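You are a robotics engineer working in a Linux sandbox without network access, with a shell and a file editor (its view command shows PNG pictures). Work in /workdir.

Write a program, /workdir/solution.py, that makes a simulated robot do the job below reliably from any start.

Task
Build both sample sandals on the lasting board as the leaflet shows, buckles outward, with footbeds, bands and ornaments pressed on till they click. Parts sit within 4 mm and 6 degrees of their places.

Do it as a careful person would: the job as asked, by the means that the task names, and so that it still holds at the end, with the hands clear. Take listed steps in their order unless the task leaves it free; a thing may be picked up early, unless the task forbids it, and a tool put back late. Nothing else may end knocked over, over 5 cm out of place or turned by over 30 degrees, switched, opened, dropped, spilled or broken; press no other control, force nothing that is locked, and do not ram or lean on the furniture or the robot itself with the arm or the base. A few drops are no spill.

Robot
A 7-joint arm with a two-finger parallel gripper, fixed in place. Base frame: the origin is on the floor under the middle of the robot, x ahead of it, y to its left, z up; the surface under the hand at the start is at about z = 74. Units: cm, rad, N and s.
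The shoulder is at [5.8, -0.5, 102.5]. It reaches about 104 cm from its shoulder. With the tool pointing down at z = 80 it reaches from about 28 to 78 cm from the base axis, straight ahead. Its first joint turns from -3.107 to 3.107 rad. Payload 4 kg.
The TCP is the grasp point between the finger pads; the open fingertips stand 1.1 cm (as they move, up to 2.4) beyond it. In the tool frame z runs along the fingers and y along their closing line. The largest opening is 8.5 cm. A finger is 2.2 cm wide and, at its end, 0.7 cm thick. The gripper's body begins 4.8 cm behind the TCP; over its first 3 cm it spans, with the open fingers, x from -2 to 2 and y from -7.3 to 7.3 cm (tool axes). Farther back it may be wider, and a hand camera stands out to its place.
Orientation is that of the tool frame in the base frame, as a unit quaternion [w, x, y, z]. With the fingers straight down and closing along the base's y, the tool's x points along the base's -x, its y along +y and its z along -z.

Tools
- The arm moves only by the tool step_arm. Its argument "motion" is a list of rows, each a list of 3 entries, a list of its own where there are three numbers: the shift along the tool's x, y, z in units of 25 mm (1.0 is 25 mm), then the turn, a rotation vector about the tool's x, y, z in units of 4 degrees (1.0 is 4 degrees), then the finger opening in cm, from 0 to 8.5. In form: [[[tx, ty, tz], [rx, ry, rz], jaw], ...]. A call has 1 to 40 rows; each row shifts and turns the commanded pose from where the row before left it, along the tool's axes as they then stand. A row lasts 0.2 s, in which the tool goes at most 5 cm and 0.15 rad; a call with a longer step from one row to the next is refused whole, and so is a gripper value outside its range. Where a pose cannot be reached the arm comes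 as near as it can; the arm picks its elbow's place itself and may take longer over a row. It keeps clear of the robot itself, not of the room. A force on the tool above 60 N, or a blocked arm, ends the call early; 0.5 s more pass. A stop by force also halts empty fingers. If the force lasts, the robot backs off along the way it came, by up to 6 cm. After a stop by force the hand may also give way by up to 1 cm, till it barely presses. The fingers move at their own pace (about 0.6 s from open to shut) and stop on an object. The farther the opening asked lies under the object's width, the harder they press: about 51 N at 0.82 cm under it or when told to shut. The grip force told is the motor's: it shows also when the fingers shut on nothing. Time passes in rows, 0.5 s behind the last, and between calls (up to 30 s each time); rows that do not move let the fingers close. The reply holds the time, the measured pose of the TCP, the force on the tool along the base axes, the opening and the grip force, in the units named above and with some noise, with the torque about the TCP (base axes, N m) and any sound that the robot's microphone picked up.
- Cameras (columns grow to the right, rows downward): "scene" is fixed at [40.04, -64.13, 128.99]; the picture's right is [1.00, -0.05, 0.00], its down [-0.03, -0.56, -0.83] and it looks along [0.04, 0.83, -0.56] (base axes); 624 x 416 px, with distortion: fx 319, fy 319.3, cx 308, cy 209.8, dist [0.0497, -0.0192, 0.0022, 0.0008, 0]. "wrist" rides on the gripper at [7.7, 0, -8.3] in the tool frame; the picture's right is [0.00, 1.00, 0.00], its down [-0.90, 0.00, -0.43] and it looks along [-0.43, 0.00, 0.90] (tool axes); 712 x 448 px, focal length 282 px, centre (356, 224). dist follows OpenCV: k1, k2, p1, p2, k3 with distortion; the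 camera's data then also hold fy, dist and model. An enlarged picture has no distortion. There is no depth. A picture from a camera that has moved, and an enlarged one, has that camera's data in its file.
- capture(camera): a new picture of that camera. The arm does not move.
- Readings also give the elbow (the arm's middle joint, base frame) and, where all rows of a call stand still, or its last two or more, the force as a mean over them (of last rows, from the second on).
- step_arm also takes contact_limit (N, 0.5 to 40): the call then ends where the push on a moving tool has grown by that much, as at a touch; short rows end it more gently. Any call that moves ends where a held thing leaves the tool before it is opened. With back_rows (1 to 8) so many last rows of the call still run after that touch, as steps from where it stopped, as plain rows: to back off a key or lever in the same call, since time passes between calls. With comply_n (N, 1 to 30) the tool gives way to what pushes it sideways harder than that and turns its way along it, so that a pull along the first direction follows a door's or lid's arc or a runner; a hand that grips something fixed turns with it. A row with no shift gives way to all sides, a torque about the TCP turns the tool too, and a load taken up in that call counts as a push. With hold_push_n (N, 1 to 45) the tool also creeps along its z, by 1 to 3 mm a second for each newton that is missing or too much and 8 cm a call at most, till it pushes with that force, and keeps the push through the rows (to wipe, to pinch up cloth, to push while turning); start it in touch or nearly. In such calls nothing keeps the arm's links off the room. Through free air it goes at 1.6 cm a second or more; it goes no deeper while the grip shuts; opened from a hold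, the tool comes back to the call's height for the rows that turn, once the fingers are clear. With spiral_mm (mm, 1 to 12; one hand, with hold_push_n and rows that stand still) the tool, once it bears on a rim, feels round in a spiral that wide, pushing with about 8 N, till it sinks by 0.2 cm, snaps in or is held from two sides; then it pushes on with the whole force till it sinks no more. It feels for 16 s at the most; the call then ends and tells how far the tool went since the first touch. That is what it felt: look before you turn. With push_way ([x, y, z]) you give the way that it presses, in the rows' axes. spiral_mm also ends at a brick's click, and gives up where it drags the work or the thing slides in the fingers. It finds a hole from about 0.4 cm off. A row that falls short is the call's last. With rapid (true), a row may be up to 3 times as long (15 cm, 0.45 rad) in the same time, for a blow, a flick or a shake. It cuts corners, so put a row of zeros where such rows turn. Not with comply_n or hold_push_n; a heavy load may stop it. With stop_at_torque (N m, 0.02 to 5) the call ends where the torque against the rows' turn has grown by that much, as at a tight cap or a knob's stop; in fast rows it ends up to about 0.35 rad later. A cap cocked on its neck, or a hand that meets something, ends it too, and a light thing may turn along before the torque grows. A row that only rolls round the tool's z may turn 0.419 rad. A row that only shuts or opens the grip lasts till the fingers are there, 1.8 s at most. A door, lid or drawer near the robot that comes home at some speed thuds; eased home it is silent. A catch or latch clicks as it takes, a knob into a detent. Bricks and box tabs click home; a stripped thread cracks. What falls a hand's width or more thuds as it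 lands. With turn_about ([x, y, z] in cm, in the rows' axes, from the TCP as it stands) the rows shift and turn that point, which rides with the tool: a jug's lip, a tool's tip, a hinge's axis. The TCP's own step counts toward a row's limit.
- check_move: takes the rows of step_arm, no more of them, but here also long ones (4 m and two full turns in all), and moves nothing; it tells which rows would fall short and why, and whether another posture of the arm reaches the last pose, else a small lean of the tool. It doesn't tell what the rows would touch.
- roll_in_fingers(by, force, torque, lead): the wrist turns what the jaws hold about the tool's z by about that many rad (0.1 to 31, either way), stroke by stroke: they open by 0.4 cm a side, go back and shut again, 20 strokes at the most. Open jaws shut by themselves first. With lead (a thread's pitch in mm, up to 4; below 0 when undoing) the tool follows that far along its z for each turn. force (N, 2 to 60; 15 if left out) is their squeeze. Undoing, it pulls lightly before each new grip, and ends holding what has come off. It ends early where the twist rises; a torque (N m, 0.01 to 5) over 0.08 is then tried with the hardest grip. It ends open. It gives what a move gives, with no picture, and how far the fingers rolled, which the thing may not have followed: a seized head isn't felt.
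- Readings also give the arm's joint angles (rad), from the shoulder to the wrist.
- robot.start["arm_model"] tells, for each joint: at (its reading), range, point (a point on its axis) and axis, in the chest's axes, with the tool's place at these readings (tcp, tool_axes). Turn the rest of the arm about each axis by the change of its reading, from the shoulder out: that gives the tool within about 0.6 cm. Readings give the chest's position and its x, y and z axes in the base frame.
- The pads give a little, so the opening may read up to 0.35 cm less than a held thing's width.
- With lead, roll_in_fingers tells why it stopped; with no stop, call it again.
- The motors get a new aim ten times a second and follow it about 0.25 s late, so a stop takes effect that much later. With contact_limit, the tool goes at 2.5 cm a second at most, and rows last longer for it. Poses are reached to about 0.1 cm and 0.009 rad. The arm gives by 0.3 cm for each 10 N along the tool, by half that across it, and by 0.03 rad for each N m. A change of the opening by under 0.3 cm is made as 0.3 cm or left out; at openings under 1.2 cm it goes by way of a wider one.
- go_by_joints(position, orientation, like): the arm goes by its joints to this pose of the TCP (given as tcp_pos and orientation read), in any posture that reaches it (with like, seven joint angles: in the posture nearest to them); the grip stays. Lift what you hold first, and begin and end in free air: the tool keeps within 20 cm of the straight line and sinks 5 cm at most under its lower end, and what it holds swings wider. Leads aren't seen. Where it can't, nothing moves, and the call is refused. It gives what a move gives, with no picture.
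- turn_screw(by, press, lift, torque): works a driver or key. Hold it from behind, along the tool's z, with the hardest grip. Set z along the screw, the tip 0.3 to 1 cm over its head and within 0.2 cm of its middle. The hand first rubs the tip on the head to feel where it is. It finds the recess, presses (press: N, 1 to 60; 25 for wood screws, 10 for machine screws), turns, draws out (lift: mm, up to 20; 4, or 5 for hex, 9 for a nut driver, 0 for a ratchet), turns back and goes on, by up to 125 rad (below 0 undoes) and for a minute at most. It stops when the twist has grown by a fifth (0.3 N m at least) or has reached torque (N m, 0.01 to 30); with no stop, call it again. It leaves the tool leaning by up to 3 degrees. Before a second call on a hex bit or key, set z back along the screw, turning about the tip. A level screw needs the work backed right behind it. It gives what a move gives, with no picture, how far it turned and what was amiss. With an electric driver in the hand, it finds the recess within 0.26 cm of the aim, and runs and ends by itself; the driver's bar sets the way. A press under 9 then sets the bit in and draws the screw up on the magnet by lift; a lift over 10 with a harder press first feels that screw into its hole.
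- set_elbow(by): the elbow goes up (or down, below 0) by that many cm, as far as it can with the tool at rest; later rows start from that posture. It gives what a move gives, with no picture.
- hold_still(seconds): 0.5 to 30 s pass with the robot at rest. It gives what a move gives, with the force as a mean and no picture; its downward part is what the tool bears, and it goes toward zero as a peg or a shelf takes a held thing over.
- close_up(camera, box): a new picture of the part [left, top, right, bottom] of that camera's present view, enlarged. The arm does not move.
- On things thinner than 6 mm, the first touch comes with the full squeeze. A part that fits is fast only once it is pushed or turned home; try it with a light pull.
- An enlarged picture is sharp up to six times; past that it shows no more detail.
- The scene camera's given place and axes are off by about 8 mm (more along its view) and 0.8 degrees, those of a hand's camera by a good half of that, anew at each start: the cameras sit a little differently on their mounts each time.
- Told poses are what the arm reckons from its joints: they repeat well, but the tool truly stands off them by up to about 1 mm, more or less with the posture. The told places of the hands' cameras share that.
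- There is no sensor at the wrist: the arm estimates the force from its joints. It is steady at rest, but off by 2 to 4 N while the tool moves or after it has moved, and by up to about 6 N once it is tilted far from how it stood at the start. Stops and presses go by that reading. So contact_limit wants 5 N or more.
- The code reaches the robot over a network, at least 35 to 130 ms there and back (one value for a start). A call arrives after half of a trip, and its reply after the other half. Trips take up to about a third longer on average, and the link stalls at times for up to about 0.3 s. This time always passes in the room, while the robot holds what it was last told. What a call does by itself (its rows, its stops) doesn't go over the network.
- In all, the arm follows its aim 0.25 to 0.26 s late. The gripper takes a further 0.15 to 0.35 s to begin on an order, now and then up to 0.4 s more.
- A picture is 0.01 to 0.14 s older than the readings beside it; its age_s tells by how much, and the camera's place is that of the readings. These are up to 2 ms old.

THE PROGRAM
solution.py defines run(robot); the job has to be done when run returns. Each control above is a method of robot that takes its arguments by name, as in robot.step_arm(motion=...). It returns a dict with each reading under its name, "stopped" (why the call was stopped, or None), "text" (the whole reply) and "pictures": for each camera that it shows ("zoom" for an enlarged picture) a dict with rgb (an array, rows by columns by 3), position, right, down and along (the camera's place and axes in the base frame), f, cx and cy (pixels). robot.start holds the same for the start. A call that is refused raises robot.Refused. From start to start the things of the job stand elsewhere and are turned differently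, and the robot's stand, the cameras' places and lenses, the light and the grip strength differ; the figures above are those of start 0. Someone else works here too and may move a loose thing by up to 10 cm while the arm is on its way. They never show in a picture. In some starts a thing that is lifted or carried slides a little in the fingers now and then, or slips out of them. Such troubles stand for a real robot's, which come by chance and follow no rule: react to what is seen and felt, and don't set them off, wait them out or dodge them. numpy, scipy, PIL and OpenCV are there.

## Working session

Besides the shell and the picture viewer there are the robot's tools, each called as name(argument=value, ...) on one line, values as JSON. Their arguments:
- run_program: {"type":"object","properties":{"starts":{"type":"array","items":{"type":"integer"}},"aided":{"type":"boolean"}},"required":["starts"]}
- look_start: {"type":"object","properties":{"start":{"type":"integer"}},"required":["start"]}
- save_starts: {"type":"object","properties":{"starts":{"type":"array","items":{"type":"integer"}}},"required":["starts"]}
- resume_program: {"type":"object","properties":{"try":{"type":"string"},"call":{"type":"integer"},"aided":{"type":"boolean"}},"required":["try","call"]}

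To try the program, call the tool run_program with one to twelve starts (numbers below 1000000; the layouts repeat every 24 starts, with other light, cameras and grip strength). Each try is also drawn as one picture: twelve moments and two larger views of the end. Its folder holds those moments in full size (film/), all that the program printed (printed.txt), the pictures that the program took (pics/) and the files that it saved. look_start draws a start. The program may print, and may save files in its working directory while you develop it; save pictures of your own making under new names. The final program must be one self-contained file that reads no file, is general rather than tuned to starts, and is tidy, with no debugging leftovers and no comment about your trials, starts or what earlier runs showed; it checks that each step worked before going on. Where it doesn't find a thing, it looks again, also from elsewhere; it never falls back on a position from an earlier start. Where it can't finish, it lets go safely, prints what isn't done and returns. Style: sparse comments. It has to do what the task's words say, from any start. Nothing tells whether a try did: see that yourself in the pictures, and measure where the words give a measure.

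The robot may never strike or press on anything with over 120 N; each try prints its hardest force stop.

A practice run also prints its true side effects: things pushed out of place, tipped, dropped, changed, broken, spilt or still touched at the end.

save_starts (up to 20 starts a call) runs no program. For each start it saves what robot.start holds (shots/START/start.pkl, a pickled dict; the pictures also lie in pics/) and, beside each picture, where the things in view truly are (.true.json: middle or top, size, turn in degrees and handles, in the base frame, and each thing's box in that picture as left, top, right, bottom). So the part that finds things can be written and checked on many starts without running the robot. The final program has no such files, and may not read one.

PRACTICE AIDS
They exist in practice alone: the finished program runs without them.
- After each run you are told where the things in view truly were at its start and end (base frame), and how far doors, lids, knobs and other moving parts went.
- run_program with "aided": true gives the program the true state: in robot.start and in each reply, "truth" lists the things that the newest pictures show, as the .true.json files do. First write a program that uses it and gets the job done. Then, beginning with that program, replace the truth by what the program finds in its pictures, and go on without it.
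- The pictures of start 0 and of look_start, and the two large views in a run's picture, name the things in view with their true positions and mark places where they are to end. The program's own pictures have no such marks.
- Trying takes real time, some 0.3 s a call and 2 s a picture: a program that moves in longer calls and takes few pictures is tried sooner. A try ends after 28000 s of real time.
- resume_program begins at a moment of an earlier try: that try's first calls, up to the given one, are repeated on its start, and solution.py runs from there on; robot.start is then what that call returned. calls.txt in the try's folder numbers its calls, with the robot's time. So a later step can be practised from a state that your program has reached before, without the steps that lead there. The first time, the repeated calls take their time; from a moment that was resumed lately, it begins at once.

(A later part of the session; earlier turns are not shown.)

```bash
cd /workdir; cat src/i_bench.py src/j_plan.py
```

```text
# ---------------------------------------------------------------- the bench

LEAFLET_BEFORE_BOARD = 20.8
LAST_HEIGHT, TALLEST = 8.0, 27.0
SWING = 0.45


def patch(T, xs, ys):
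    """Points over a rectangle of the plane of T."""
    return apply(T, grid(np.linspace(*xs, 5), np.linspace(*ys, 5), (0,)))


def clumps(points, size):
    """Splits points into groups no bigger than size."""
    while len(points) > 15:
        end = points[np.linalg.norm(points - points.mean(0), axis=1).argmax()]
        near = np.linalg.norm(points - end, axis=1) < size
        yield points[near]
        points = points[~near]


def narrow_end(points):
    """The heading in which a long patch of centred points tapers."""
    axis = np.linalg.eigh(points.T @ points)[1][:, -1]
    return heading(axis * np.sum((points @ axis) ** 3))


class Bench:
    """Keeps track of what lies where, and moves the arm between it."""

    def __init__(self, robot):
        self.arm = Arm(robot)
        self.eyes = Eyes(self.arm)
        self.camera = np.array(robot.start['pictures']['scene']['position'])
        self.parts, self.board_shape, self.last_shape = make_parts(), board_shape(), last_shape()
        self.small_parts = [part for part in self.parts if part.kind not in THICKNESS]
        self.board = self.leaflet = self.table = self.edge = None
        self.lasts, self.trail = [], []
        self.in_hand = self.held = self.grasp = self.width = self.picked_at = None
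        self.grip_seen = False

    def room(self, without=None):
        if self.edge is None:
            return Room(self.camera, self.leaflet, TABLE + (TALLEST if self.leaflet is None else LAST_HEIGHT))
        room = Room(self.camera, self.leaflet)
        room.heights[drawn([(hull_of((self.edge[:, None] + circle(12)).reshape(-1, 2)) + EXTENT) / CELL],
                           room.heights.shape) == 0] = TABLE + TALLEST
        room.add(self.board_shape, self.board)
        for place in self.lasts:
            room.add(self.last_shape, shift(z=1) @ place, 1.0)
        for part in self.parts:
            if part not in (without, self.in_hand) and part.pose is not None:
                room.add(part.shape, part.pose)
        return room

    def load(self):
        """Points of the held part in the tool frame; until it has been seen, a sole may have swung either way."""
        if self.in_hand is None:
            return None
        swings = (-SWING, 0, SWING) if self.in_hand.kind in THICKNESS and not self.grip_seen else (0,)
        pinch = shift(z=fingertip(self.arm.gap))
        return np.vstack([apply(pinch @ pose(turn(Y, swing)) @ inv(pinch) @ self.held, self.in_hand.points)
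                          for swing in swings])

    def go(self, target):
        arm = self.arm
        for joints in self.room().route(arm.joints, joints_for(target)[0], arm.gap, self.load(), self.trail[-2:]):
            self.trail.append(arm.joints)
            if arm.swing(joints):
                raise Trouble(f'the arm stopped on its way: {arm.stopped}')

    def look_at(self, points, distance, **wishes):
        self.go(self.eyes.viewpoint(self.room(), points, distance, **wishes))
        return self.eyes.look(points)

    def chart(self, view, middle, half, scale):
        return Chart(view, Room(self.camera, self.leaflet), self.table, np.r_[middle[:2], TABLE + 1], half, scale)

    def find_board(self):
        self.arm.glide(shift(z=max(2, TABLE + TALLEST + 9 - self.arm.tool[2, 3])) @ self.arm.tool, OPEN)
        start = heading(self.arm.tool[:3, 3] - SHOULDER)
        ways = np.r_[np.clip(start, -2.4, 0.6), np.arange(1.2, -2.8, -0.5)]
        for way in [ways[0], *sorted(ways[1:], key=lambda other: abs(other - start))]:
            with contextlib.suppress(Trouble):
                view = self.look_at(patch(planar(*SHOULDER[:2], way), (45, 80), (-40, 40)), 48, yaw=way)
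                self.table = table_tint([view])
                self.board = spot_board(self.chart(view, view.camera[:3, 3], 60, 2), self.board_shape)
                if self.board is not None:
                    self.board = planar(*self.board[:2, 3], heading(self.board[:, 0]))
                    return
        raise Trouble('the lasting board was not found')

    def find_leaflet(self, views):
        """Searches for the leaflet's edges ever more widely before the board, if need be from other sides."""
        shape, before_board = leaflet_shape(), self.board @ shift(-LEAFLET_BEFORE_BOARD)
        for _ in range(3):
            best = None, 0
            for play, angle in ((1.5, 0.03), (5, 0.12), (11, 0.25)):
                with contextlib.suppress(Trouble):
                    best = max(best, fit_level(views, shape, before_board, play, angle), key=lambda found: found[1])
                if best[1] > 0.7:
                    break
            log('leaflet', show(best[0]), round(best[1], 2))  #DEV
            if best[1] > 0.5:
                self.leaflet = best[0]
                return
            views = [self.look_at(patch(self.board, (-32, 8), (-26, 26)), 52, avoid=views)]
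        raise Trouble('the leaflet was not found')

    def calibrate(self, views):
        for yaw, distance in ((0, 24), (1.6, 27), (-1.6, 27), (2.5, 30)):
            views.append(self.look_at(patch(self.board @ shift(z=BOARD_TOP), (-13, 13), (-11, 11)), distance,
                                      yaw=heading(self.board[:, 0]) + yaw))
        for play in (1.5, 0.25):
            fits = [fit_any_height(view, self.board_shape, self.board, play) for view in views]
            good = [(view, place) for view, (place, share) in zip(views, fits) if share > 0.6]
            if len(good) < 3:
                raise Trouble('the lasting board was not seen well enough')
            self.board = self.eyes.calibrate([view for view, _ in good], self.board_shape, [place for _, place in good])
            for view in views:
                view.camera = view.told @ self.eyes.correction

    def carry_along(self, move, side=None):
        """Notes that one sandal, or else the board with both, is seen to have moved."""
        for part in self.parts:
            if part.done and side in (None, part.side):
                part.pose = move @ part.pose
        if side is None:
            self.board = move @ self.board

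    def check_board(self):
        """Looks whether the board has been pushed; returns the view."""
        view = self.look_at(patch(self.board, (-18, 22), (-20, 20)), 42)
        for play, angle in ((0.5, 0.02), (4, 0.15), (11, 0.4)):
            place, share = fit_level([view], self.board_shape, self.board, play, angle, self.around(None))
            log('board', tw(inv(self.board) @ place), round(share, 2))  #DEV
            if share > 0.6:
                if apart(place, self.board)[0] > 0.3 or apart(place, self.board)[1] > 0.02:
                    self.carry_along(place @ inv(self.board))
                break
        return view

    def overview(self, across):
        return self.look_at(patch(self.board, (-40, 26), (across - 21, across + 21)), 48)

    def get_bearings(self):
        self.find_board()
        middle = self.look_at(patch(self.board, (-26, 14), (-24, 24)), 48)
        self.find_leaflet([middle])
        sides = [self.overview(across) for across in (-38, 38)]
        self.calibrate([middle])
        views = [middle, *sides]
        for view in views:
            view.camera = view.told @ self.eyes.correction
        self.find_leaflet(views)
        self.map_table(views)
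        self.sweep(views)
        checkpoint(self, 'survey')  #DEV

    def survey(self):
        if self.edge is not None: return  #DEV
        for tries_left in (2, 1, 0):
            try:
                return self.get_bearings()
            except Trouble:
                if not tries_left:
                    raise

    def map_table(self, views):
        """Finds the table's outline and the lasts on it."""
        charts = [self.chart(view, self.board[:3, 3], 80, 3) for view in views]
        bare = shrunk(np.any([chart.plain for chart in charts], 0), 1)
        table = max(charts[0].blobs(swollen(bare, 8 * self.eyes.hard_light), 100), key=np.sum)
        self.edge = hull_of(charts[0].points[bare & table])
        found = []
        for chart in charts:
            yellow = chart.seen & (chart.colours[..., 2] < -0.75) & (chart.colours[..., 1] > 0) & self.on_table(chart)
            for blob in chart.blobs(yellow, 30):
                middle = chart.points[blob].mean(0)
                poses = [planar(*middle[:2], narrow_end(chart.points[blob] - middle) + yaw)
                         for yaw in np.radians(range(-18, 19, 6))]
                found.append(chart.matches(blob, self.last_shape.hulls, poses, 1.0)[0])
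        self.lasts = []
        for _, place in sorted(found, key=lambda match: -match[0]):
            if all(apart(place, other)[0] > 7 for other in self.lasts):
                self.lasts.append(place)

    def on_table(self, chart):
        return drawn([(self.edge - chart.origin) * chart.scale - 0.5], chart.seen.shape) > 0

    def unexplained(self, chart, margin):
        """Where the chart shows the table, or something on it that is not yet known."""
        known = chart.mask(self.board_shape.hulls, self.board)
        for place in self.lasts:
            known |= swollen(chart.mask(self.last_shape.hulls, place), 0.4 * chart.scale)
        for part in self.parts:
            if part.pose is not None:
                known |= chart.mask(part.shape.hulls, part.pose)
        return chart.seen & self.on_table(chart) & ~swollen(known, margin * chart.scale)

    def lost(self, kinds):
        return [part for part in self.parts if part.pose is None and part.kind in kinds]

    def sweep(self, views, wanted=None):
        """Searches the views, and then the parts of the table that have been seen least, until no part is lost."""
        spots = grid(np.arange(-110, 110, 3.0), np.arange(-110, 110, 3.0), (TABLE + 1,))
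        room = self.room()
        inside = drawn([(self.edge + EXTENT) / CELL], room.heights.shape)[tuple(cells(spots).T[::-1])] > 0
        spots = spots[inside & (room.to_leaflet(spots) > 1) & (np.linalg.norm(spots - SHOULDER, axis=1) < 106)]
        near = np.linalg.norm(spots[:, None] - spots, axis=2) < 17
        doubt, fresh, tried = np.ones(len(spots)), views, []
        for _ in range(8):
            self.search(fresh)
            for view in fresh:
                if wanted and (wanted.pose is None or wanted.upset):
                    self.retrieve(wanted, view, tried)
            if all(part.pose is not None for part in self.parts):
                return
            for view in fresh:
                doubt[np.all([in_sight(view, room, spots + way) for way in grid((-2, 2), (-2, 2), (0,))], 0)] *= 0.1
            chosen = near[(near @ doubt).argmax()]
            chosen = chosen & (doubt > 0.5 * doubt[chosen].max())
            doubt[chosen] *= 0.5
            views, fresh = [*views], []
            with contextlib.suppress(Trouble):
                fresh.append(self.look_at(spots[chosen], 40, avoid=views))
            views += fresh

    def search(self, views):
        """Finds the lost parts that the views show, going closer for the small ones."""
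        charts = [self.chart(view, view.camera[:3, 3], 1.2 * (view.camera[2, 3] - TABLE), 2.5) for view in views]
        for part in self.lost(THICKNESS):
            part.pose = max((spot_sole(chart, self.unexplained(chart, 0), part) for chart in charts),
                            key=lambda found: found[0], default=(0, None))[1]
        places = []
        for view in views:
            chart = self.chart(view, view.camera[:3, 3], 1.1 * (view.camera[2, 3] - TABLE), 5)
            odd = self.unexplained(chart, 0.7) & ~chart.bare & shrunk(self.on_table(chart), 4)
            for blob in chart.blobs(swollen(odd, 1), 2.5, 70):
                for points in clumps(chart.points[blob & odd], 8.5):
                    place = (points.min(0) + points.max(0)) / 2
                    places.append((unit(view.camera[:3, 3] - place)[2], place, points))
        left = []
        for _, place, points in sorted(places, key=lambda found: -found[0]):
            if all(np.linalg.norm(place - other) > 2.5 for other, _ in left):
                left.append((place, points))
        while left and self.lost([*BANDS, *ORNAMENTS]):
            place, points = left.pop(np.argmin([np.linalg.norm(other - self.arm.tool[:3, 3]) for other, _ in left]))
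            if not self.accounted_for(points):
                with contextlib.suppress(Trouble):
                    self.examine(place, np.linalg.norm(points - place, axis=1).max() + 2.5)

    def accounted_for(self, points):
        known = [apply(part.pose, part.points) for part in self.small_parts if part.pose is not None]
        return bool(known) and (KDTree(np.vstack(known)[:, :2]).query(points[:, :2])[0] < 1.5).mean() > 0.8

    def examine(self, place, radius):
        """Looks closely at a place and notes the small parts there."""
        self.go(self.eyes.viewpoint(self.hands_high(), patch(shift(*place), *[(-radius, radius)] * 2), 27))
        chart = self.chart(self.eyes.look(patch(shift(*place), *[(-radius, radius)] * 2)), place, radius + 1, 10)
        for _ in range(3):
            evidence = self.unexplained(chart, 0.1) & ~chart.bare
            blobs = chart.blobs(swollen(self.unexplained(chart, 0.5) & evidence, 2), 3.5)
            middles = [(chart.points[blob].min(0) + chart.points[blob].max(0)) / 2 for blob in blobs]
            for middle in sorted(middles, key=lambda other: np.linalg.norm(other - place)):
                if np.linalg.norm(middle - place) < radius - 1.5:
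                    part, T, share = identify(chart, evidence, middle, self.small_parts)
                    log('identify', part and part.name, show(T), round(share, 2))  #DEV
                    if part is not None and not part.done and (part.pose is None or share > 0.72):
                        part.pose, part.upset = T, part.upset and share < 0.9
                        break
            else:
                return

    def clues(self, view, part, middle, half, scale):
        things = [(self.board_shape, self.board, BOARD_TINT), *((self.last_shape, T, LAST_TINT) for T in self.lasts)]
        things += [(other.shape, other.pose, tint_of(other if other.kind in THICKNESS else part))
                   for other in self.parts if other.pose is not None and other is not part]
        chart = self.chart(view, middle, half, scale)
        chart.seen &= self.on_table(chart)
        return Clues(chart, part, things)

    def retrieve(self, part, view, tried):
        """Looks from several sides at what may be the part in the view, however and on whatever that lies."""
        eye = view.camera[:3, 3]
        peaks = self.clues(view, part, eye, 1.1 * (eye[2] - TABLE), 6).peaks()
        peaks.sort(key=lambda peak: -peak[1] * np.exp(-np.linalg.norm(peak[0] - eye) / 40))
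        log('peaks', *[(p[:2].round(1).tolist(), round(float(d), 2)) for p, d in peaks[:6]])  #DEV
        limit = len(tried) + 4
        for place, _ in peaks:
            if len(tried) < limit and all(np.linalg.norm(place - other) > 3 for other in tried):
                tried.append(place)
                with contextlib.suppress(Trouble):
                    part.pose, part.upset = self.study(part, place), False
                    return

    def study(self, part, place, seat=None):
        """The pose of a part that may lie any way round near the place. On its seat it need not stand out."""
        radius, clues = part.size / 2 + 3.5, []
        while len(clues) < 4:
            area = patch(shift(*place[:2], self.ground().height(place) + 1), *[(-radius, radius)] * 2)
            self.go(self.eyes.viewpoint(self.hands_high(), area, 20 + radius, avoid=[c.chart.view for c in clues]))
            clues.append(self.clues(self.eyes.look(area), part, place, radius + 4, 12))
            if len(clues) == 1 and seat is None:
                peaks = [peak for peak in clues[0].peaks() if np.linalg.norm(peak[0] - place) < radius]
                if not peaks:
                    raise Trouble('nothing like it is there')
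                place = max(peaks, key=lambda peak: peak[1])[0]
        ground = self.ground(part)
        if seat is None:
            guesses = likely_poses(clues, ground, part, meeting_point(clues, ground, part, place))
        else:
            above_seat = apply(seat, part.shape.points.mean(0)) + part.depth * Z
            guesses = [seat, *likely_poses(clues, ground, part, above_seat)]
        found, share = spot_fallen([c.chart.view for c in clues], ground, part, guesses, self.around(part))
        log('study', part.name, place.round(2).tolist(), [c.chart.view.call for c in clues], show(found), round(share, 2))  #DEV
        checkpoint(self, 'study')  #DEV
        if share < 0.58:
            raise Trouble('it is something else')
        return found

    def around(self, part):
        """The parts already on the sandals, which may hide this one."""
        return [(other.shape, other.pose) for other in self.parts if other.done and other is not part]

    def ground(self, without=None):
        """What a part can lie on: the table, the board and the soles, each a little smaller than it is."""
        room = Room(self.camera)
        room.add(self.board_shape, self.board, 0)
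        for part in self.parts:
            if part.kind in THICKNESS and part.pose is not None and part is not without:
                room.add(part.shape, part.pose, 0)
        room.heights = cv2.erode(room.heights, np.ones((5, 5)))
        return room

    def hands_high(self):
        """The room as it is while some parts may stand anywhere."""
        room = self.room()
        room.heights[room.heights < TABLE + TALLEST] += 6
        return room


# ---------------------------------------------------------------- choosing grasps

RISE = 6.5
REGRASP_COST = 2.0
PRESS_GAP = 0.8
THIN = 1.0


def opening(width):
    return min(OPEN, round(width + 1.4, 1))


def corner_heights(tools, widths):
    """How high the lowest corner of the gripping fingers is."""
    across, aside, along, height = np.moveaxis(tools[..., 2, :], -1, 0)
    return height + fingertip(widths - 0.2) * along - 1.1 * np.abs(across) - widths / 2 * np.abs(aside)


def reach_costs(part, places, lean_cost=1.0):
    """The cost of each grasp of the part at each place, as far as the arm and the surface under the part go."""
    tools = places[:, None] @ part.grasps
    floor = (places[:, 2, :3] @ part.points.T).min(1) + places[:, 2, 3]
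    fine = ((tools[..., 2, 2] < -0.47) & (np.abs(tools[..., 2, 1]) < 0.5)
            & (corner_heights(tools, part.widths) > floor[:, None] + 0.1)
            & (tools[..., 2, :] @ [10, 0, -7.9, 1] > TABLE + 0.6)
            & ((part.widths > THIN) | (np.abs(places[:, 2, :1]) > 0.9)))
    costs = np.full(fine.shape, np.inf)
    if fine.any():
        (low, slack), (high, more) = joints_for(tools[fine]), joints_for(shift(z=RISE) @ tools[fine])
        slack = np.where(np.abs(high - low).max(1) < 0.7, np.minimum(slack, more), -1)
        costs[fine] = np.where(slack > 0, 4 * np.maximum(0.25 - slack, 0), np.inf)
    return costs + part.costs + lean_cost * np.arccos(np.clip(-tools[..., 2, 2], -1, 1)) ** 2


def free_costs(room, part, place, lean_cost=1.0):
    """The cost of each grasp of the part at one place, infinite where the arm or the hand would touch something."""
    costs = reach_costs(part, place[None], lean_cost)[0]
    for width in np.unique(part.widths):
        some = np.isfinite(costs) & (part.widths == width)
        if some.any():
            tools = place @ part.grasps[some]
            snug = np.where(room.allows(tools, opening(width) + 0.8 * (opening(width) < 7.7)), 0, 0.3)
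            costs[some] += np.where(room.allows(tools, opening(width)), snug, np.inf)
    return costs


def elbow_room(room, edge):
    """For each cell of the table, how far away the nearest thing is."""
    taken = (room.heights > TABLE + 0.1) | (drawn([(edge + EXTENT) / CELL], room.heights.shape) == 0)
    foot = apply(room.leaflet, grid((1.5, LEAFLET_SIDE[-1, 0]), (-LEAFLET_WIDTH / 2, LEAFLET_WIDTH / 2), (0,)))
    taken |= drawn([(hull_of(foot) + EXTENT) / CELL], taken.shape) > 0
    return cv2.distanceTransform((~taken).astype(np.uint8), cv2.DIST_L2, 3) * CELL


def spare_places(room, part, edge):
    """Poses in which the part could be put down on the table for another grasp, and what each costs."""
    clear = elbow_room(room, edge)
    spots = grid(np.arange(-90, 90, 2.0), np.arange(-90, 90, 2.0), (0,))
    radius = np.linalg.norm(spots[:, :2] - SHOULDER[:2], axis=1)
    keep = (radius > 36) & (radius < 84) & (clear[tuple(cells(spots).T[::-1])] > 2.5)
    spots, radius = spots[keep], radius[keep]
    # A part that slips out of the fingers may skid some way, so it is kept from the table's edge.
    risks = np.maximum(2 - KDTree(resample(edge, 2.0)[0]).query(spots)[0] / 10, 0)
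    places, costs = [], []
    as_it_is = [part.set_down(part.pose[:3, :3])] * (part.kind not in THICKNESS and not part.lies_flat(part.pose))
    for rest, yaw in itertools.product(part.rests + as_it_is, np.radians(range(0, 360, 15))):
        turned = planar(0, 0, yaw) @ rest
        at = cells(spots[:, None] + apply(turned, part.points[::2]))
        margin = clear[at[..., 1], at[..., 0]].min(1)
        cost = (np.exp(-margin / 2) + np.abs(radius - 56) / 60 + risks
                + np.linalg.norm(spots[:, :2] - part.pose[:2, 3], axis=1) / 70)
        cost[margin < 1.2] = np.inf
        for _ in range(10):
            if not np.isfinite(cost).any():
                break
            best = cost.argmin()
            places.append(shift(*spots[best]) @ turned)
            costs.append(cost[best])
            cost[np.linalg.norm(spots - spots[best], axis=1) < 8] = np.inf
    return np.array(places).reshape(-1, 4, 4), np.array(costs)


def plan_transfer(room, part, here, final, edge):
    """The first move on the cheapest way to the part's seat: a grasp, and where to put it down (None: on its seat).

    here and final are the costs of the grasps where the part lies and on its seat. With no way, the grasp is None.
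    """
    if (here + final).min() < REGRASP_COST + final.min() + 0.7:
        return (here + final).argmin(), None
    if not np.isfinite(here).any() or not np.isfinite(final).any():
        return None, None
    places, extra = spare_places(room, part, edge)
    there, checked = reach_costs(part, places)[:, part.twins].min(1), np.zeros(len(places), bool)
    for _ in range(400):
        holding, resting = [final], []
        for _ in range(3 * (len(places) > 0)):
            resting.append((there + holding[-1]).min(1) + extra + REGRASP_COST)
            holding.append((there + resting[-1][:, None]).min(0))
        totals = here + np.array(holding)
        stops, first = np.unravel_index(totals.argmin(), totals.shape)
        if np.isinf(totals.min()):
            break
        way, grasp = [], first
        for left in range(stops - 1, -1, -1):
            way.append((there[:, grasp] + resting[left]).argmin())
            grasp = (there[way[-1]] + holding[left]).argmin()
        if not way:
            return first, None
        if checked[way].all():
            turned = free_costs(room, part, places[way[0]])[part.twins[:, first]].argmin()
            return first, places[way[0]] @ part.symmetries[turned]
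        for k in way:
            there[k], checked[k] = free_costs(room, part, places[k])[part.twins].min(0), True
    return None, None


def fingertip_poses(point, yaws):
    """Tool poses, upright ones first, that set the nearly shut fingertips on a point of a level surface."""
    lean, yaw = grid(np.radians(sorted(range(-42, 61, 3), key=abs)), yaws).T
    R = pointing_down(yaw, lean)
    tools = pose(R, point + 1.1 * np.sign(lean)[:, None] * R[..., 0] - fingertip(PRESS_GAP) * R[..., 2])
    return tools[joints_for(tools)[1] > 0]


def first_allowed(room, tools, gap, moves, load=None):
    """The first of the tool poses from which each of the moves leads to a free pose."""
    for some in np.array_split(tools, len(tools) // 40 + 1):
        for move in moves:
            some = some[room.allows(shift(*move) @ some, gap, load)]
        if len(some):
            return some[0]
    return None


def dragged(part, spot, way):
    """The poses through which the part goes when a spot of it is dragged by way; it trails behind that spot."""
    middle = apply(part.pose, part.shape.points.mean(0))
    lever = np.linalg.norm((middle - spot)[:2])
    angle = (heading(spot - middle) - heading(way) + np.pi) % (2 * np.pi) - np.pi
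    share = np.linspace(0, 1, 9)[1:]
    turned = (2 * np.arctan(np.tan(angle / 2) * np.exp(-share * np.linalg.norm(way) / lever)) - angle) * (lever > 2.5)
    return pose(turn(Z, turned), spot + share[:, None] * way) @ shift(*-spot) @ part.pose


def plan_drag(room, part, final, edge, worst):
    """A tool pose on top of the part and a shift that drags it to where its grasp costs less than worst."""
    clear, alone = elbow_room(room, edge), Room(room.camera)
    alone.add(part.shape, part.pose)
    spots = apply(part.pose, grid((-7.2, 0, 4.5) if part.kind in THICKNESS else (0,), (0,), part.top[2:]))

    def margin(places):
        at = cells(part.points[::2] @ np.swapaxes(places[:, :3, :3], 1, 2) + places[:, None, :3, 3])
        return clear[at[..., 1], at[..., 0]].min(1)

    options, now = [], margin(part.pose[None])[0]
    for spot, yaw, length in itertools.product(spots, np.radians(range(0, 360, 20)), (5, 9, 14)):
        way = length * turn(Z, yaw) @ X
        places = dragged(part, spot, way)
        if margin(places).min() >= min(now - 0.2, 0.8) and margin(places)[-1] > 1.2:
            cost = (reach_costs(part, places[-1:])[0] + final).min()
            options.append((cost + length / 20 + np.exp(-margin(places)[-1] / 1.5), spot, way, places[-1]))
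    for cost, spot, way, place in sorted(options, key=lambda option: option[0]):
        if cost < worst:
            tools = fingertip_poses(spot, heading(spot - SHOULDER) + np.radians(range(-90, 270, 30)))
            tools = tools[alone.hand_clearance(shift(z=0.2) @ tools, PRESS_GAP)[0] > 0]
            tool = first_allowed(room, tools, PRESS_GAP, [0 * Z, RISE * Z, way / 2, way, way + 3 * Z])
            if tool is not None and (free_costs(room, part, place) + final).min() < worst:
                return tool, way
    return None


def plan_shove(room, part):
    """A tool pose beside the part and a shift that topples it or pushes it into the open."""
    points = apply(part.pose, part.shape.points)
    top = points[points[:, 2] > points[:, 2].max() - 0.5]
    alone = Room(room.camera)
    alone.add(part.shape, part.pose)
    ways = turn(Z, np.radians(range(0, 360, 15))) @ X
    paths = points + np.arange(1, 7)[:, None, None] * ways[:, None, None]
    blocked = ((room.height(paths) > paths[..., 2] + 0.3) | (room.to_leaflet(paths) < 1)).mean((1, 2))
    radius = np.linalg.norm((points.mean(0) + 4 * ways - SHOULDER)[:, :2], axis=1)
    face_down = ways @ part.pose[:3, 2] * (part.kind not in BANDS)
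    costs = (6 * blocked + np.ptp(points @ ways.T, axis=0) / part.size + np.abs(radius - 56) / 15 + face_down
             + np.random.default_rng(part.shoves).uniform(0, 0.4 * part.shoves, len(ways)))
    for way, run_up in itertools.product(ways[np.argsort(costs)], (2.0, 3.0, 4.5)):
        first = top[(top @ way).argmin()]
        spot = (first + top.mean(0)) / 2
        spot = np.r_[(spot - way * (run_up + (spot - first) @ way))[:2], top[:, 2].max() - 0.6]
        tools = fingertip_poses(spot, heading(way) + np.radians(range(0, 360, 45)))
        tools = tools[alone.hand_clearance(tools, PRESS_GAP)[0] > 0]
        way = way * (run_up + 2.5)
        tool = first_allowed(room, tools, PRESS_GAP, [0 * Z, way, way / 2, RISE * Z, way + RISE * Z])
        if tool is not None:
            return tool, way
    raise Trouble('it can neither be gripped nor pushed')
```

```bash
cd /workdir; cat src/k_work.py src/z_run.py; cat tmp/slots.py
```

```text
# ---------------------------------------------------------------- building

TRIES = 18
SQUEEZE = 1.0
GUIDE_FORCE, FULL_FORCE = 16.0, 48.0
NUDGED = [0.5, 0.5, 0.15, 0.005, 0.005, 0.02]


def padded(points, margin=1.0):
    return (points[:, None] + grid((-margin, margin), (-margin, margin), (0,))).reshape(-1, 3)


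class Builder(Bench):
    """Puts the parts on, one by one."""

    def seat(self, part):
        return (part.base.pose if part.base else self.board) @ part.seat

    def miss(self, part, place):
        """How far a part at the place is from its seat at most: sideways, and in height."""
        return mismatch(part, place, self.seat(part))

    def add(self, part):
        if part.done: return  #DEV
        for _ in range(TRIES):
            try:
                if self.in_hand is not None:
                    self.put_aside()
                if part.pose is None:
                    self.find(part)
                self.advance(part)
            except (Trouble, self.arm.robot.Refused) as trouble:
                print(f'{part.name}: {trouble}')
                log('TROUBLE', trouble)  #DEV
                part.pose, part.upset = None, True
                self.regain_balance()
            checkpoint(self, part.name)  #DEV
            if part.done:
                return
            if part.vain_searches > 3:
                break
        raise Trouble(f'the {part.name} would not go on')

    def regain_balance(self):
        """After a trouble: notes whether the part is still in the hand, and draws the hand up."""
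        if self.in_hand is not None and self.width > THIN and not self.arm.squeezing:
            self.in_hand = None
        if self.arm.tool[2, 3] < TABLE + 16:
            self.arm.glide(shift(z=3) @ self.arm.aim)

    def find(self, part):
        self.arm.grip(OPEN)
        near = self.arm.tool[:3, 3] * [1, 1, 0] + TABLE * Z
        views = [self.look_at(patch(shift(*near), (-18, 18), (-18, 18)), 42)]
        if part.upset:
            views.append(self.check_board())
            seat = self.seat(part)
            if np.linalg.norm((near - seat[:3, 3])[:2]) < 12 or part.vain_searches:
                with contextlib.suppress(Trouble):
                    part.pose, part.upset = self.study(part, seat[:3, 3], seat), False
        self.sweep(views, part)
        part.vain_searches = part.vain_searches + 1 if part.pose is None else 0
        if part.pose is None:
            self.forget_near(near, np.inf)
            raise Trouble('it was not found')

    def advance(self, part):
        """Brings the part one move nearer to its seat."""
        sideways, height = self.miss(part, part.pose)
        if sideways < 0.5 and height < 0.9 and part.clicked:
            part.done = True
            return
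        if sideways < 0.5 and height < 0.9 and part.presses < 3:
            return self.press_home(part)
        if sideways < 0.3 and height < 0.25:
            part.done = True
            return print(f'{part.name}: it sits home, but no click was heard')
        room = self.room(part)
        final = free_costs(room, part, self.seat(part), 2.0)[part.twins].min(0)
        here = free_costs(room, part, part.pose)
        direct = (here + final).min()
        log('advance', part.name, show(part.pose), 'direct', round(direct, 2), 'here', round(here.min(), 2), 'final', round(final.min(), 2))  #DEV
        flat = part.kind not in BANDS and part.pose[2, 2] > 0.99 and part.pose[2, 3] < TABLE + 0.3
        if flat and (np.isinf(here).all() or part.kind in THICKNESS and direct > final.min() + 1.5):
            worst = min(direct - 0.7, final.min() + 2.5) if np.isfinite(here).any() else np.inf
            for costs in (final, np.zeros(len(final))):
                drag = plan_drag(room, part, costs, self.edge, worst)
                if drag is not None:
                    return self.drag(part, *drag)
                if np.isfinite(here).any():
                    break
        grasp, place = plan_transfer(room, part, here, final, self.edge)
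        if grasp is None:
            return self.shove(part, *plan_shove(room, part))
        self.pick(part, grasp)
        if place is None:
            self.mount(part)
        else:
            self.put_down(place)

    def sighted(self, part, view, least):
        """Measures a resting part anew, if the view shows it near where it was last seen."""
        for play, angle in ((0.6, 0.1), (1.8, 0.35)):
            with contextlib.suppress(Trouble):
                place, share = fit_level([view], part.shape, part.pose, play, angle, self.around(part))
                log('sight', show(part.pose), show(place), round(share, 2))  #DEV
                if share > least:
                    part.pose = buckle_righted(view, part, place)
                    return True
        return False

    def approach(self, part, grasp):
        """Brings the hand over a resting part, making sure that this still lies where it was seen."""
        expected = apply(part.pose, part.points)
        self.go(shift(z=RISE) @ part.pose @ grasp)
        hidden = self.eyes.misses(apply(inv(self.arm.tool), expected)).mean() > 0.5
        seen = not hidden and self.sighted(part, self.eyes.look(padded(expected, 1.5)), 0.62)
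        if not seen and not self.sighted(part, self.look_at(padded(expected, 2.5), 30), 0.5):
            raise Trouble('it is not where it was')
        moved = np.linalg.norm(apply(part.pose, part.points) - expected, axis=1).max()
        goal = part.pose @ grasp
        if moved > 3 or moved > 0.5 and not self.room(part).allows(goal[None], self.arm.jaw, over=-0.1)[0]:
            raise Trouble('it lies otherwise than was thought')
        if not seen:
            self.go(shift(z=RISE) @ goal)
        self.arm.move(shift(z=RISE - 1) @ goal)
        return goal

    def forget_near(self, place, reach=16):
        for part in self.parts:
            if not part.done and part.pose is not None and np.linalg.norm(part.pose[:2, 3] - place[:2]) < reach:
                part.pose = None

    def drag(self, part, tool, way):
        log('drag', show(tool), way.round(1))  #DEV
        arm = self.arm
        arm.grip(PRESS_GAP)
        tool = self.approach(part, inv(part.pose) @ tool)
        arm.touch(shift(z=1) @ tool, step=0.4)
        if arm.tool[2, 3] < tool[2, 3] + 1.4:
            arm.touch(shift(z=0.2 - part.top[2]) @ tool)
        part.pose = None
        if abs(arm.tool[2, 3] - tool[2, 3]) > 0.45:
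            raise Trouble('the fingers did not come down on its top')
        arm.move(shift(z=-0.15) @ arm.aim)
        arm.move(shift(*way) @ arm.aim, step=0.6)
        arm.lift_off(3.5)
        self.find(part)

    def shove(self, part, tool, way):
        log('shove', show(tool), way.round(1))  #DEV
        arm = self.arm
        arm.grip(PRESS_GAP)
        tool = self.approach(part, inv(part.pose) @ tool)
        part.shoves += 1
        part.pose, part.upset = None, True
        arm.touch(tool, step=0.4)
        arm.touch(shift(*way) @ arm.aim, step=0.4)
        arm.glide(shift(*-0.3 * unit(way)) @ arm.aim)
        arm.lift_off(RISE)

    def pick(self, part, choice):
        arm, grasp, width = self.arm, part.grasps[choice], part.widths[choice]
        log('pick', grasp[:3, 3].round(2), 'width', round(width, 2), 'lean', np.degrees(np.arctan2((part.pose @ grasp)[2, 0], -(part.pose @ grasp)[2, 2])).round())  #DEV
        arm.grip(opening(width))
        goal = self.approach(part, grasp)
        # If it has to be picked up again, other grasps get their turn.
        alike = np.abs(part.grasps - grasp).max((1, 2)) < 0.7
        part.costs = part.costs + 0.2 * alike * (part.picks > 0)
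        part.picks += 1
        arm.touch(goal, step=0.4, near=0.35)
        if arm.tool[2, 3] > goal[2, 3] + 0.35:
            part.costs = part.costs + alike
            self.forget_near(goal[:3, 3])
            raise Trouble('the fingers came down on something')
        arm.grip(width - SQUEEZE)
        if abs(arm.gap - width) > 1 or width > THIN and not arm.squeezing:
            arm.grip(opening(width))
            raise Trouble('the fingers missed it')
        held = inv(arm.tool) @ part.pose
        self.in_hand, self.grasp, self.width, self.picked_at = part, grasp, width, goal
        self.held, self.grip_seen = shift(y=-(held @ grasp)[1, 3]) @ held, False
        arm.move(shift(z=RISE) @ arm.aim, step=1.5)

    def look_at_load(self):
        return self.eyes.look(padded(apply(self.arm.tool, self.load())))

    def weigh_up(self, view):
        """Measures how the part sits in the fingers; it may have slid and swung about their closing line."""
        part, expected = self.in_hand, view.tool @ self.held
        squeezed = (self.arm.gap - 0.16) / self.width if part.kind == 'outsole' else 1
        shape, pinch = part.shape.squeezed(self.held, squeezed), inv(self.held) @ shift(z=fingertip(self.width) - 0.5)
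        frame = pinch @ pose(turn(Y, np.arctan2(pinch[2, 0], pinch[2, 2])))
        guesses = [(expected, [0.3, 0.2, 0.25, 0.02, 0.03, 0.025]), (expected, [0.6, 0.15, 0.3, 0.03, 0.1, 0.2])]
        guesses += [(expected @ frame @ pose(turn(Y, swing)) @ inv(frame), [1.1, 0.15, 1.2, 0.03, 0.1, 0.04])
                    for swing in np.radians(sorted(range(-40, 41, 8), key=abs))]
        place, share = None, 0
        for k, (guess, spread) in enumerate(guesses):
            with contextlib.suppress(Trouble):
                found = fit([view], shape, guess, spread, frame, self.around(part))
                place, share = found if found[1] > share + 0.04 * (k > 0) else (place, share)
            if share > 0.87:
                break
        log('in hand', k, place is not None and tw(inv(view.tool) @ place @ inv(self.held)), round(share, 2))  #DEV
        self.grip_seen = share > 0.65
        if not self.grip_seen:
            raise Trouble('it has slid in the fingers')
        self.held = inv(view.tool) @ place
        if buckle_righted(view, part, place) is not place:
            raise Trouble('its buckle is on the other side')

    def let_go(self):
        part, arm = self.in_hand, self.arm
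        part.pose, self.in_hand = arm.tool @ self.held, None
        arm.grip(opening(self.width))
        arm.move(shift(z=RISE) @ arm.aim)

    def put_down(self, place):
        part, arm = self.in_hand, self.arm
        log('put down', show(place))  #DEV
        self.go(shift(z=RISE) @ place @ inv(self.held))
        if self.width > THIN:
            self.weigh_up(self.look_at_load())
        goal = place @ inv(self.held)
        arm.move(shift(z=3) @ goal)
        arm.touch(shift(z=0.6) @ goal, step=0.4)
        if arm.tool[2, 3] > goal[2, 3] + 0.9:
            self.forget_near(place[:3, 3])
            raise Trouble('something lies where it was to be put down')
        arm.touch(shift(z=-0.15) @ goal)
        self.let_go()
        part.pose = place
        if not part.lies_flat(place):
            part.pose, part.upset = None, True

    def put_aside(self):
        """Puts the part back where it was picked up, however it sits in the fingers."""
        part, sag = self.in_hand, TABLE - apply(self.picked_at, self.load())[:, 2].min()
        self.go(shift(z=4 + max(sag, 0)) @ self.picked_at)
        self.arm.touch(self.picked_at, step=0.3)
        self.let_go()
        part.pose = None

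    def hidden_share(self, tool, points):
        """How many of the points the hand and its load would hide from the camera."""
        eye, local = self.eyes.mount[:3, 3], apply(inv(tool), points)
        rays = local[:, None] + np.linspace(0, 1, 100)[:, None] * (eye - local)[:, None]
        return np.mean(self.eyes.misses(local) | self.in_hand.shape.contains(apply(inv(self.held), rays)).any(1))

    def hover(self, part):
        """Holds the part above its seat so that the camera sees both; returns which way round it will go on."""
        room, seat = self.room(), self.seat(part)
        goals = seat @ part.symmetries @ inv(self.held)
        feet = apply(seat, part.points[part.points[:, 2] < 0.01]) + part.depth * Z
        joints, slack = joints_for(goals)
        costs = (np.arccos(np.clip(-goals[:, 2, 2], -1, 1)) ** 2 + 4 * np.maximum(0.25 - slack, 0)
                 + 0.03 * np.abs(joints - self.arm.joints).max(1))
        for k in np.argsort(costs):
            if not room.allows(goals[k][None], opening(self.width), over=-0.25)[0]:
                continue
            heights, shares = part.depth + np.array([3, 4.5, 2]), (0, 0.5, 1)
            ahead = unit(goals[k][:3, 0] * [1, 1, 0])
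            if part.kind in THICKNESS:
                heights, shares = (heights, shares) if self.grip_seen else ((8, 9.5, 11), (1,))
                offsets = [seat[:3, 1] * way * 7.5 + up * Z for way in (-part.side, part.side) for up in heights]
            else:
                offsets = [across * np.cross(Z, ahead) - back * ahead + up * Z
                           for across, back, up in grid((0, 2.5, -2.5), (3, 2, 4.5, 1, 0, -2), heights)]
                offsets.sort(key=lambda offset: self.hidden_share(shift(*offset) @ goals[k], feet) // 0.26)
            for offset in offsets:
                tools = pose(p=offset * grid(shares, (1,))[:, [0, 0, 1]]) @ goals[k]
                if room.allows(tools, self.arm.gap, self.load(), over=0.3).all():
                    log('hover', (offset @ goals[k][:3, :3]).round(1))  #DEV
                    self.go(tools[-1])
                    return part.symmetries[k], offset[2]
        raise Trouble('it cannot be put on as it is held')

    def sight_base(self, part, view):
        """Measures the base in the same picture as the held part, so that the camera's errors cancel."""
        base = part.base if part.base and part.base.base else None
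        shape, expected = (base.shape, base.pose) if base else (self.board_shape, self.board)
        others = [(part.shape, view.tool @ self.held), *self.around(base)]
        level = shift(*shape.points.mean(0))
        across_view = level @ pose((inv(expected) @ view.camera)[:3, :3])
        place, share = None, 0
        for frame, spread in ((level, NUDGED), (level, [1.0, 1.0, 0.2, 0.005, 0.005, 0.03]),
                              (across_view, [0.7, 0.7, 0.4, 0.008, 0.008, 0.008])):
            found = fit([view], shape, expected, spread, frame, others)
            place, share = found if found[1] > share + 0.05 else (place, share)
            log('base', show(expected), tw(inv(expected) @ found[0]), round(found[1], 2))  #DEV
            if share > 0.7:
                break
        if share < 0.45:
            raise Trouble('its base is not where it was')
        self.carry_along(place @ inv(expected), part.side if base else None)

    def has_turned(self):
        """Looks whether the held part has turned in the fingers since it was last seen."""
        before = self.held
        self.weigh_up(self.look_at_load())
        return apart(before, self.held)[1] > 0.07

    def push_on(self, part, goal):
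        """Lowers the held part onto its seat and presses; tells whether it has gone in far enough to be let go."""
        arm, clicks, home = self.arm, self.arm.clicks, goal[2, 3]
        entered = home + (0.17 if part.kind in ORNAMENTS else 0.35 if part.base else 0.55)

        def on_rim():
            return arm.clicks == clicks and entered - 0.05 < arm.tool[2, 3] < home + part.depth + 0.3

        arm.touch(shift(z=part.depth + 0.5) @ goal, step=0.4)
        if part.kind == 'flower' and self.has_turned():
            return False
        if arm.tool[2, 3] < home + part.depth + 0.9:
            arm.glide(rest=1)
            arm.touch(shift(z=-0.2) @ goal)
        log('touched', (arm.tool - goal)[:3, 3].round(2))  #DEV
        if part.base and on_rim():
            arm.press(GUIDE_FORCE, home + 0.12)
            log('guided', (arm.tool - goal)[:3, 3].round(2))  #DEV
        if part.base and on_rim():
            arm.feel_round(GUIDE_FORCE)
            log('felt', (arm.tool - goal)[:3, 3].round(2))  #DEV
        went_in = arm.tool[2, 3] < entered
        if went_in and part.clicks and arm.clicks == clicks:
            arm.press(FULL_FORCE, home - 0.3)
            log('pressed', (arm.tool - goal)[:3, 3].round(2))  #DEV
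        part.clicked, part.presses = arm.clicks > clicks, 0
        if went_in and part.kind not in THICKNESS and not part.clicked:
            # It may only have given way in the fingers.
            self.weigh_up(self.look_at_load())
            sideways, height = self.miss(part, arm.tool @ self.held)
            log('unclicked', round(sideways, 2), round(height, 2))  #DEV
            went_in = sideways < 0.5 and height < part.depth - 0.15
        return went_in or part.clicked

    def mount(self, part):
        arm = self.arm
        if part.kind in THICKNESS:
            self.hover(part)
            self.weigh_up(self.look_at_load())
        for _ in range(4):
            turned, height = self.hover(part)
            both = np.vstack([apply(T, part.points) for T in (arm.tool @ self.held, self.seat(part))])
            view = self.eyes.look(padded(both, 1.5))
            self.weigh_up(view)
            if part.kind in ORNAMENTS and (self.grasp @ self.held)[2, 2] < 0.97:
                raise Trouble('it has tipped in the fingers')
            self.sight_base(part, view)
            goal = self.seat(part) @ turned @ inv(self.held)
            if not self.room().allows(goal[None], opening(self.width), over=-0.25)[0]:
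                continue
            arm.move(shift(z=height) @ goal)
            if self.push_on(part, goal):
                self.let_go()
                part.pose = self.seat(part) @ turned
                return self.inspect(part)
            arm.move(shift(z=height + goal[2, 3] - arm.aim[2, 3]) @ arm.aim, step=0.6)
        raise Trouble('it does not go in')

    def inspect(self, part):
        """Measures a part that has just been put on."""
        view = self.eyes.look(padded(apply(part.pose, part.points)))
        expected, others, best = part.pose, self.around(part), (None, 0)
        frame, rise = shift(*part.shape.points.mean(0)), 0.05 if part.clicked else 0.2
        for play, angle, search in ((0.1, 0.01, False), (0.5, 0.05, True)):
            found = fit([view], part.shape, expected, [play, play, rise, 0.01, 0.01, angle], frame, others, search)
            best = max(best, found, key=lambda other: other[1])
            log('inspect', tw(inv(self.seat(part)) @ best[0]), round(best[1], 2))  #DEV
            if best[1] > 0.75:
                break
        part.pose = best[0] if best[1] > 0.55 else expected if part.clicked else None
        if part.pose is None:
            raise Trouble('it is not on its seat')
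        sideways, height = self.miss(part, part.pose)
        log('miss', round(sideways, 2), round(height, 2), part.clicked)  #DEV
        part.done = part.clicked or (not part.clicks and sideways < (0.35 if part.base else 0.21) and height < 0.3)

    def press_home(self, part):
        """Presses on top of a part that sits on its seat; an outsole is also eased into its recess."""
        arm, clicks, seat = self.arm, self.arm.clicks, self.seat(part)
        spots = [part.top] if part.base else [part.top + x * X for x in (-9.5, 0, 3)]
        spot = max(spots, key=lambda spot: np.linalg.norm(apply(seat, spot) - apply(part.pose, spot)))
        point, along = apply(part.pose, spot), heading(seat[:, 0])
        tools = fingertip_poses(point, [along, along + np.pi])
        tool = first_allowed(self.room(part), tools, PRESS_GAP, [0 * Z, RISE * Z])
        if tool is None:
            raise Trouble('its top cannot be reached')
        arm.grip(PRESS_GAP)
        self.go(shift(z=3) @ tool)
        arm.move(shift(z=1.5) @ tool, rest=1)
        arm.touch(shift(z=-0.5) @ tool)
        if not part.base:
            way = (apply(seat, spot) - point) * [1, 1, 0]
            arm.move(shift(z=-0.15) @ arm.aim)
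            arm.move(shift(*(way + 0.15 * unit(way))) @ arm.aim, step=0.15, rest=1)
        elif arm.clicks == clicks:
            arm.press(FULL_FORCE + 3 * part.presses if part.clicks else GUIDE_FORCE, tool[2, 3] - 1.5)
        part.presses += 1
        part.clicked = arm.clicks > clicks
        if part.clicked:
            part.pose = shift(z=(seat - part.pose)[2, 3]) @ part.pose
        arm.lift_off(RISE)
        arm.grip(OPEN)
        self.inspect(part)

    def check(self):
        """Looks the finished sandals over against the board; returns the parts that are not seen to sit right."""
        self.arm.grip(OPEN)
        area = patch(self.board @ shift(z=BOARD_TOP + 3), (-13, 13), (-11, 11))
        doubtful = [part for part in self.parts if part.clicks]
        for yaw in (0, 1.6, -1.6, 2.5):
            view = self.look_at(area, 25, yaw=heading(self.board[:, 0]) + yaw)
            board = fit([view], self.board_shape, self.board, NUDGED, others=self.around(None))[0]
            doubtful = [part for part in doubtful if not self.sits_right(part, view, board)]
            if not doubtful:
                break
        return doubtful

    def sits_right(self, part, view, board):
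        seat = functools.reduce(np.matmul, [other.seat for other in [part, *part.bases()][::-1]], board)
        try:
            place, share = fit([view], part.shape, board @ inv(self.board) @ part.pose,
                               [0.4, 0.4, 0.1, 0.01, 0.01, 0.05], others=self.around(part))
        except Trouble:
            return False
        log('check', part.name, tw(inv(seat) @ place), round(share, 2))  #DEV
        return share > 0.5 and apart(place, seat)[0] < 0.4

    def stand_clear(self):
        """Leaves the hand empty, open and well above the bench."""
        arm = self.arm
        if self.in_hand is not None:
            try:
                self.put_aside()
            except Trouble:
                arm.glide(shift(z=TABLE - arm.tool[2, 3]) @ arm.tool, step=0.5, contact_limit=6)
                self.let_go()
        if arm.tool[2, 3] < TABLE + 20:
            for up in (14, 9, 4):
                if self.room().allows(shift(z=up) @ arm.aim[None], arm.jaw)[0]:
                    arm.glide(shift(z=up) @ arm.aim)
                    break
        arm.grip(OPEN)


def run(robot):
    builder = begin(robot, Builder)  #DEV builder = Builder(robot)
    try:
        builder.survey()
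        for part in builder.parts:
            builder.add(part)
        for part in builder.check():
            print(f'The {part.name} went on, but was not seen to sit right at the end.')
    except Exception as trouble:
        import traceback; traceback.print_exc()  #DEV
        print(f'Stopped: {trouble}.')
    with contextlib.suppress(Trouble, robot.Refused):
        builder.stand_clear()
    missing = [part.name for part in builder.parts if not part.done]
    print(f"Not done: {', '.join(missing)}." if missing else 'Both sandals are built.')
    dump(builder)  #DEV
exec(open('dev.py').read())
import re
from multiprocessing import Pool
P=make_parts()
def slot_shape(part,grow=0.0,z=0.97):
    x,y,half,_,breadth=BANDS[part.kind]; s=Shape()
    for leg in (-half,half):
        s.add_mark(rectangle(breadth+0.17+2*grow,0.47+2*grow,x,part.side*y+leg),z,0.07)
    return s
def job(f):
    run=f[5:-8]; out=[]
    d=state(run); V={v.call:v for v in d['views']}; cks=pickle.load(open(f[:-7]+'cks.pkl','rb'))
    L=open(f).read().split('\n'); name=None
    for i,l in enumerate(L):
        m=re.match(r'\[(\d+)\] advance (\w+ \w+)',l)
        if m: name=m[2]; c0=int(m[1])
        m=re.match(r'\[(\d+)\] base \((.*?),(.*?),(.*?) y(.*?) t.*?\) \[(.*)\] (.*)',l)
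        if m and name.split()[1] in ('toe','instep','buckle') and '] base' not in L[i+1]:
            part=next(p for p in P if p.name.startswith(name)); v=V[int(m[1])]
            ck=pickle.loads(cks[max(c for c in cks if c<=int(m[1]))]); k=P.index(part.base)
            others=[(p.shape,T) for p,T,dn in zip(P,ck['poses'],ck['done']) if dn and p is not part.base]
            T0=ck['poses'][k]
            T,s=fit([v],part.base.shape,T0,NUDGED,shift(*part.base.shape.points.mean(0)),others)
            res={}
            for l2 in L[i+1:]:
                if 'hover' in l2 or 'CHECKPOINT' in l2: break
                m2=re.match(r'\[\d+\] (touched|guided|felt|pressed) \[(.*)\]',l2)
                if m2: res[m2[1]]=T[:3,:3].T@np.array(list(map(float,m2[2].split())))
                if 'snap' in l2: res['snap']=1
            sh=slot_shape(part)
            try:
                S,s2=fit([v],sh,T,[0.35,0.1,0.01,0.001,0.001,0.005],shift(*sh.points.mean(0)),others)
            except Trouble: S,s2=T,0
            dd=(inv(T@part.seat)@S@part.seat)[:3,3]; dd=part.seat[:3,:3]@dd
            el=np.degrees(np.arcsin(unit(v.camera[:3,3]-(T@part.seat)[:3,3])[2]))
            side=np.sign((v.camera[:3,3]-(T@part.seat)[:3,3])@T[:3,0])
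            out.append(dict(run=run,name=name,call=int(m[1]),T=T,s=s,s2=s2,dd=dd,el=el,side=side,res=res,prior=(inv(T)@T0)[:3,3]))
    return out
if __name__=='__main__':
    F=sorted(glob.glob('runs/05[5-7]*/log.txt')+glob.glob('runs/045*/log.txt'))
    with Pool(2) as Q: R=sum(Q.map(job,F),[])
    pickle.dump(R,open('tmp/slots.pkl','wb'))
    for r in R:
        res=r['res']; bad='guided' in res or 'snap' not in res
        if bad or abs(r['dd'][0])>0.15: print(r['run'][9:],r['name'],r['call'],'el %.0f %+d s %.2f %.2f'%(r['el'],r['side'],r['s'],r['s2']),'local',r['dd'][:2].round(2),' '.join(k[0]+str(np.round(x,2)) for k,x in res.items()))
    print(len(R))
    for side in (-1,1):
      for lo,hi in ((0,45),(45,60),(60,91)):
        x=np.array([r['dd'][:2] for r in R if r['side']==side and lo<=r['el']<hi]).reshape(-1,2)
        if len(x): print(side,lo,hi,len(x),x.mean(0),x.std(0))
```

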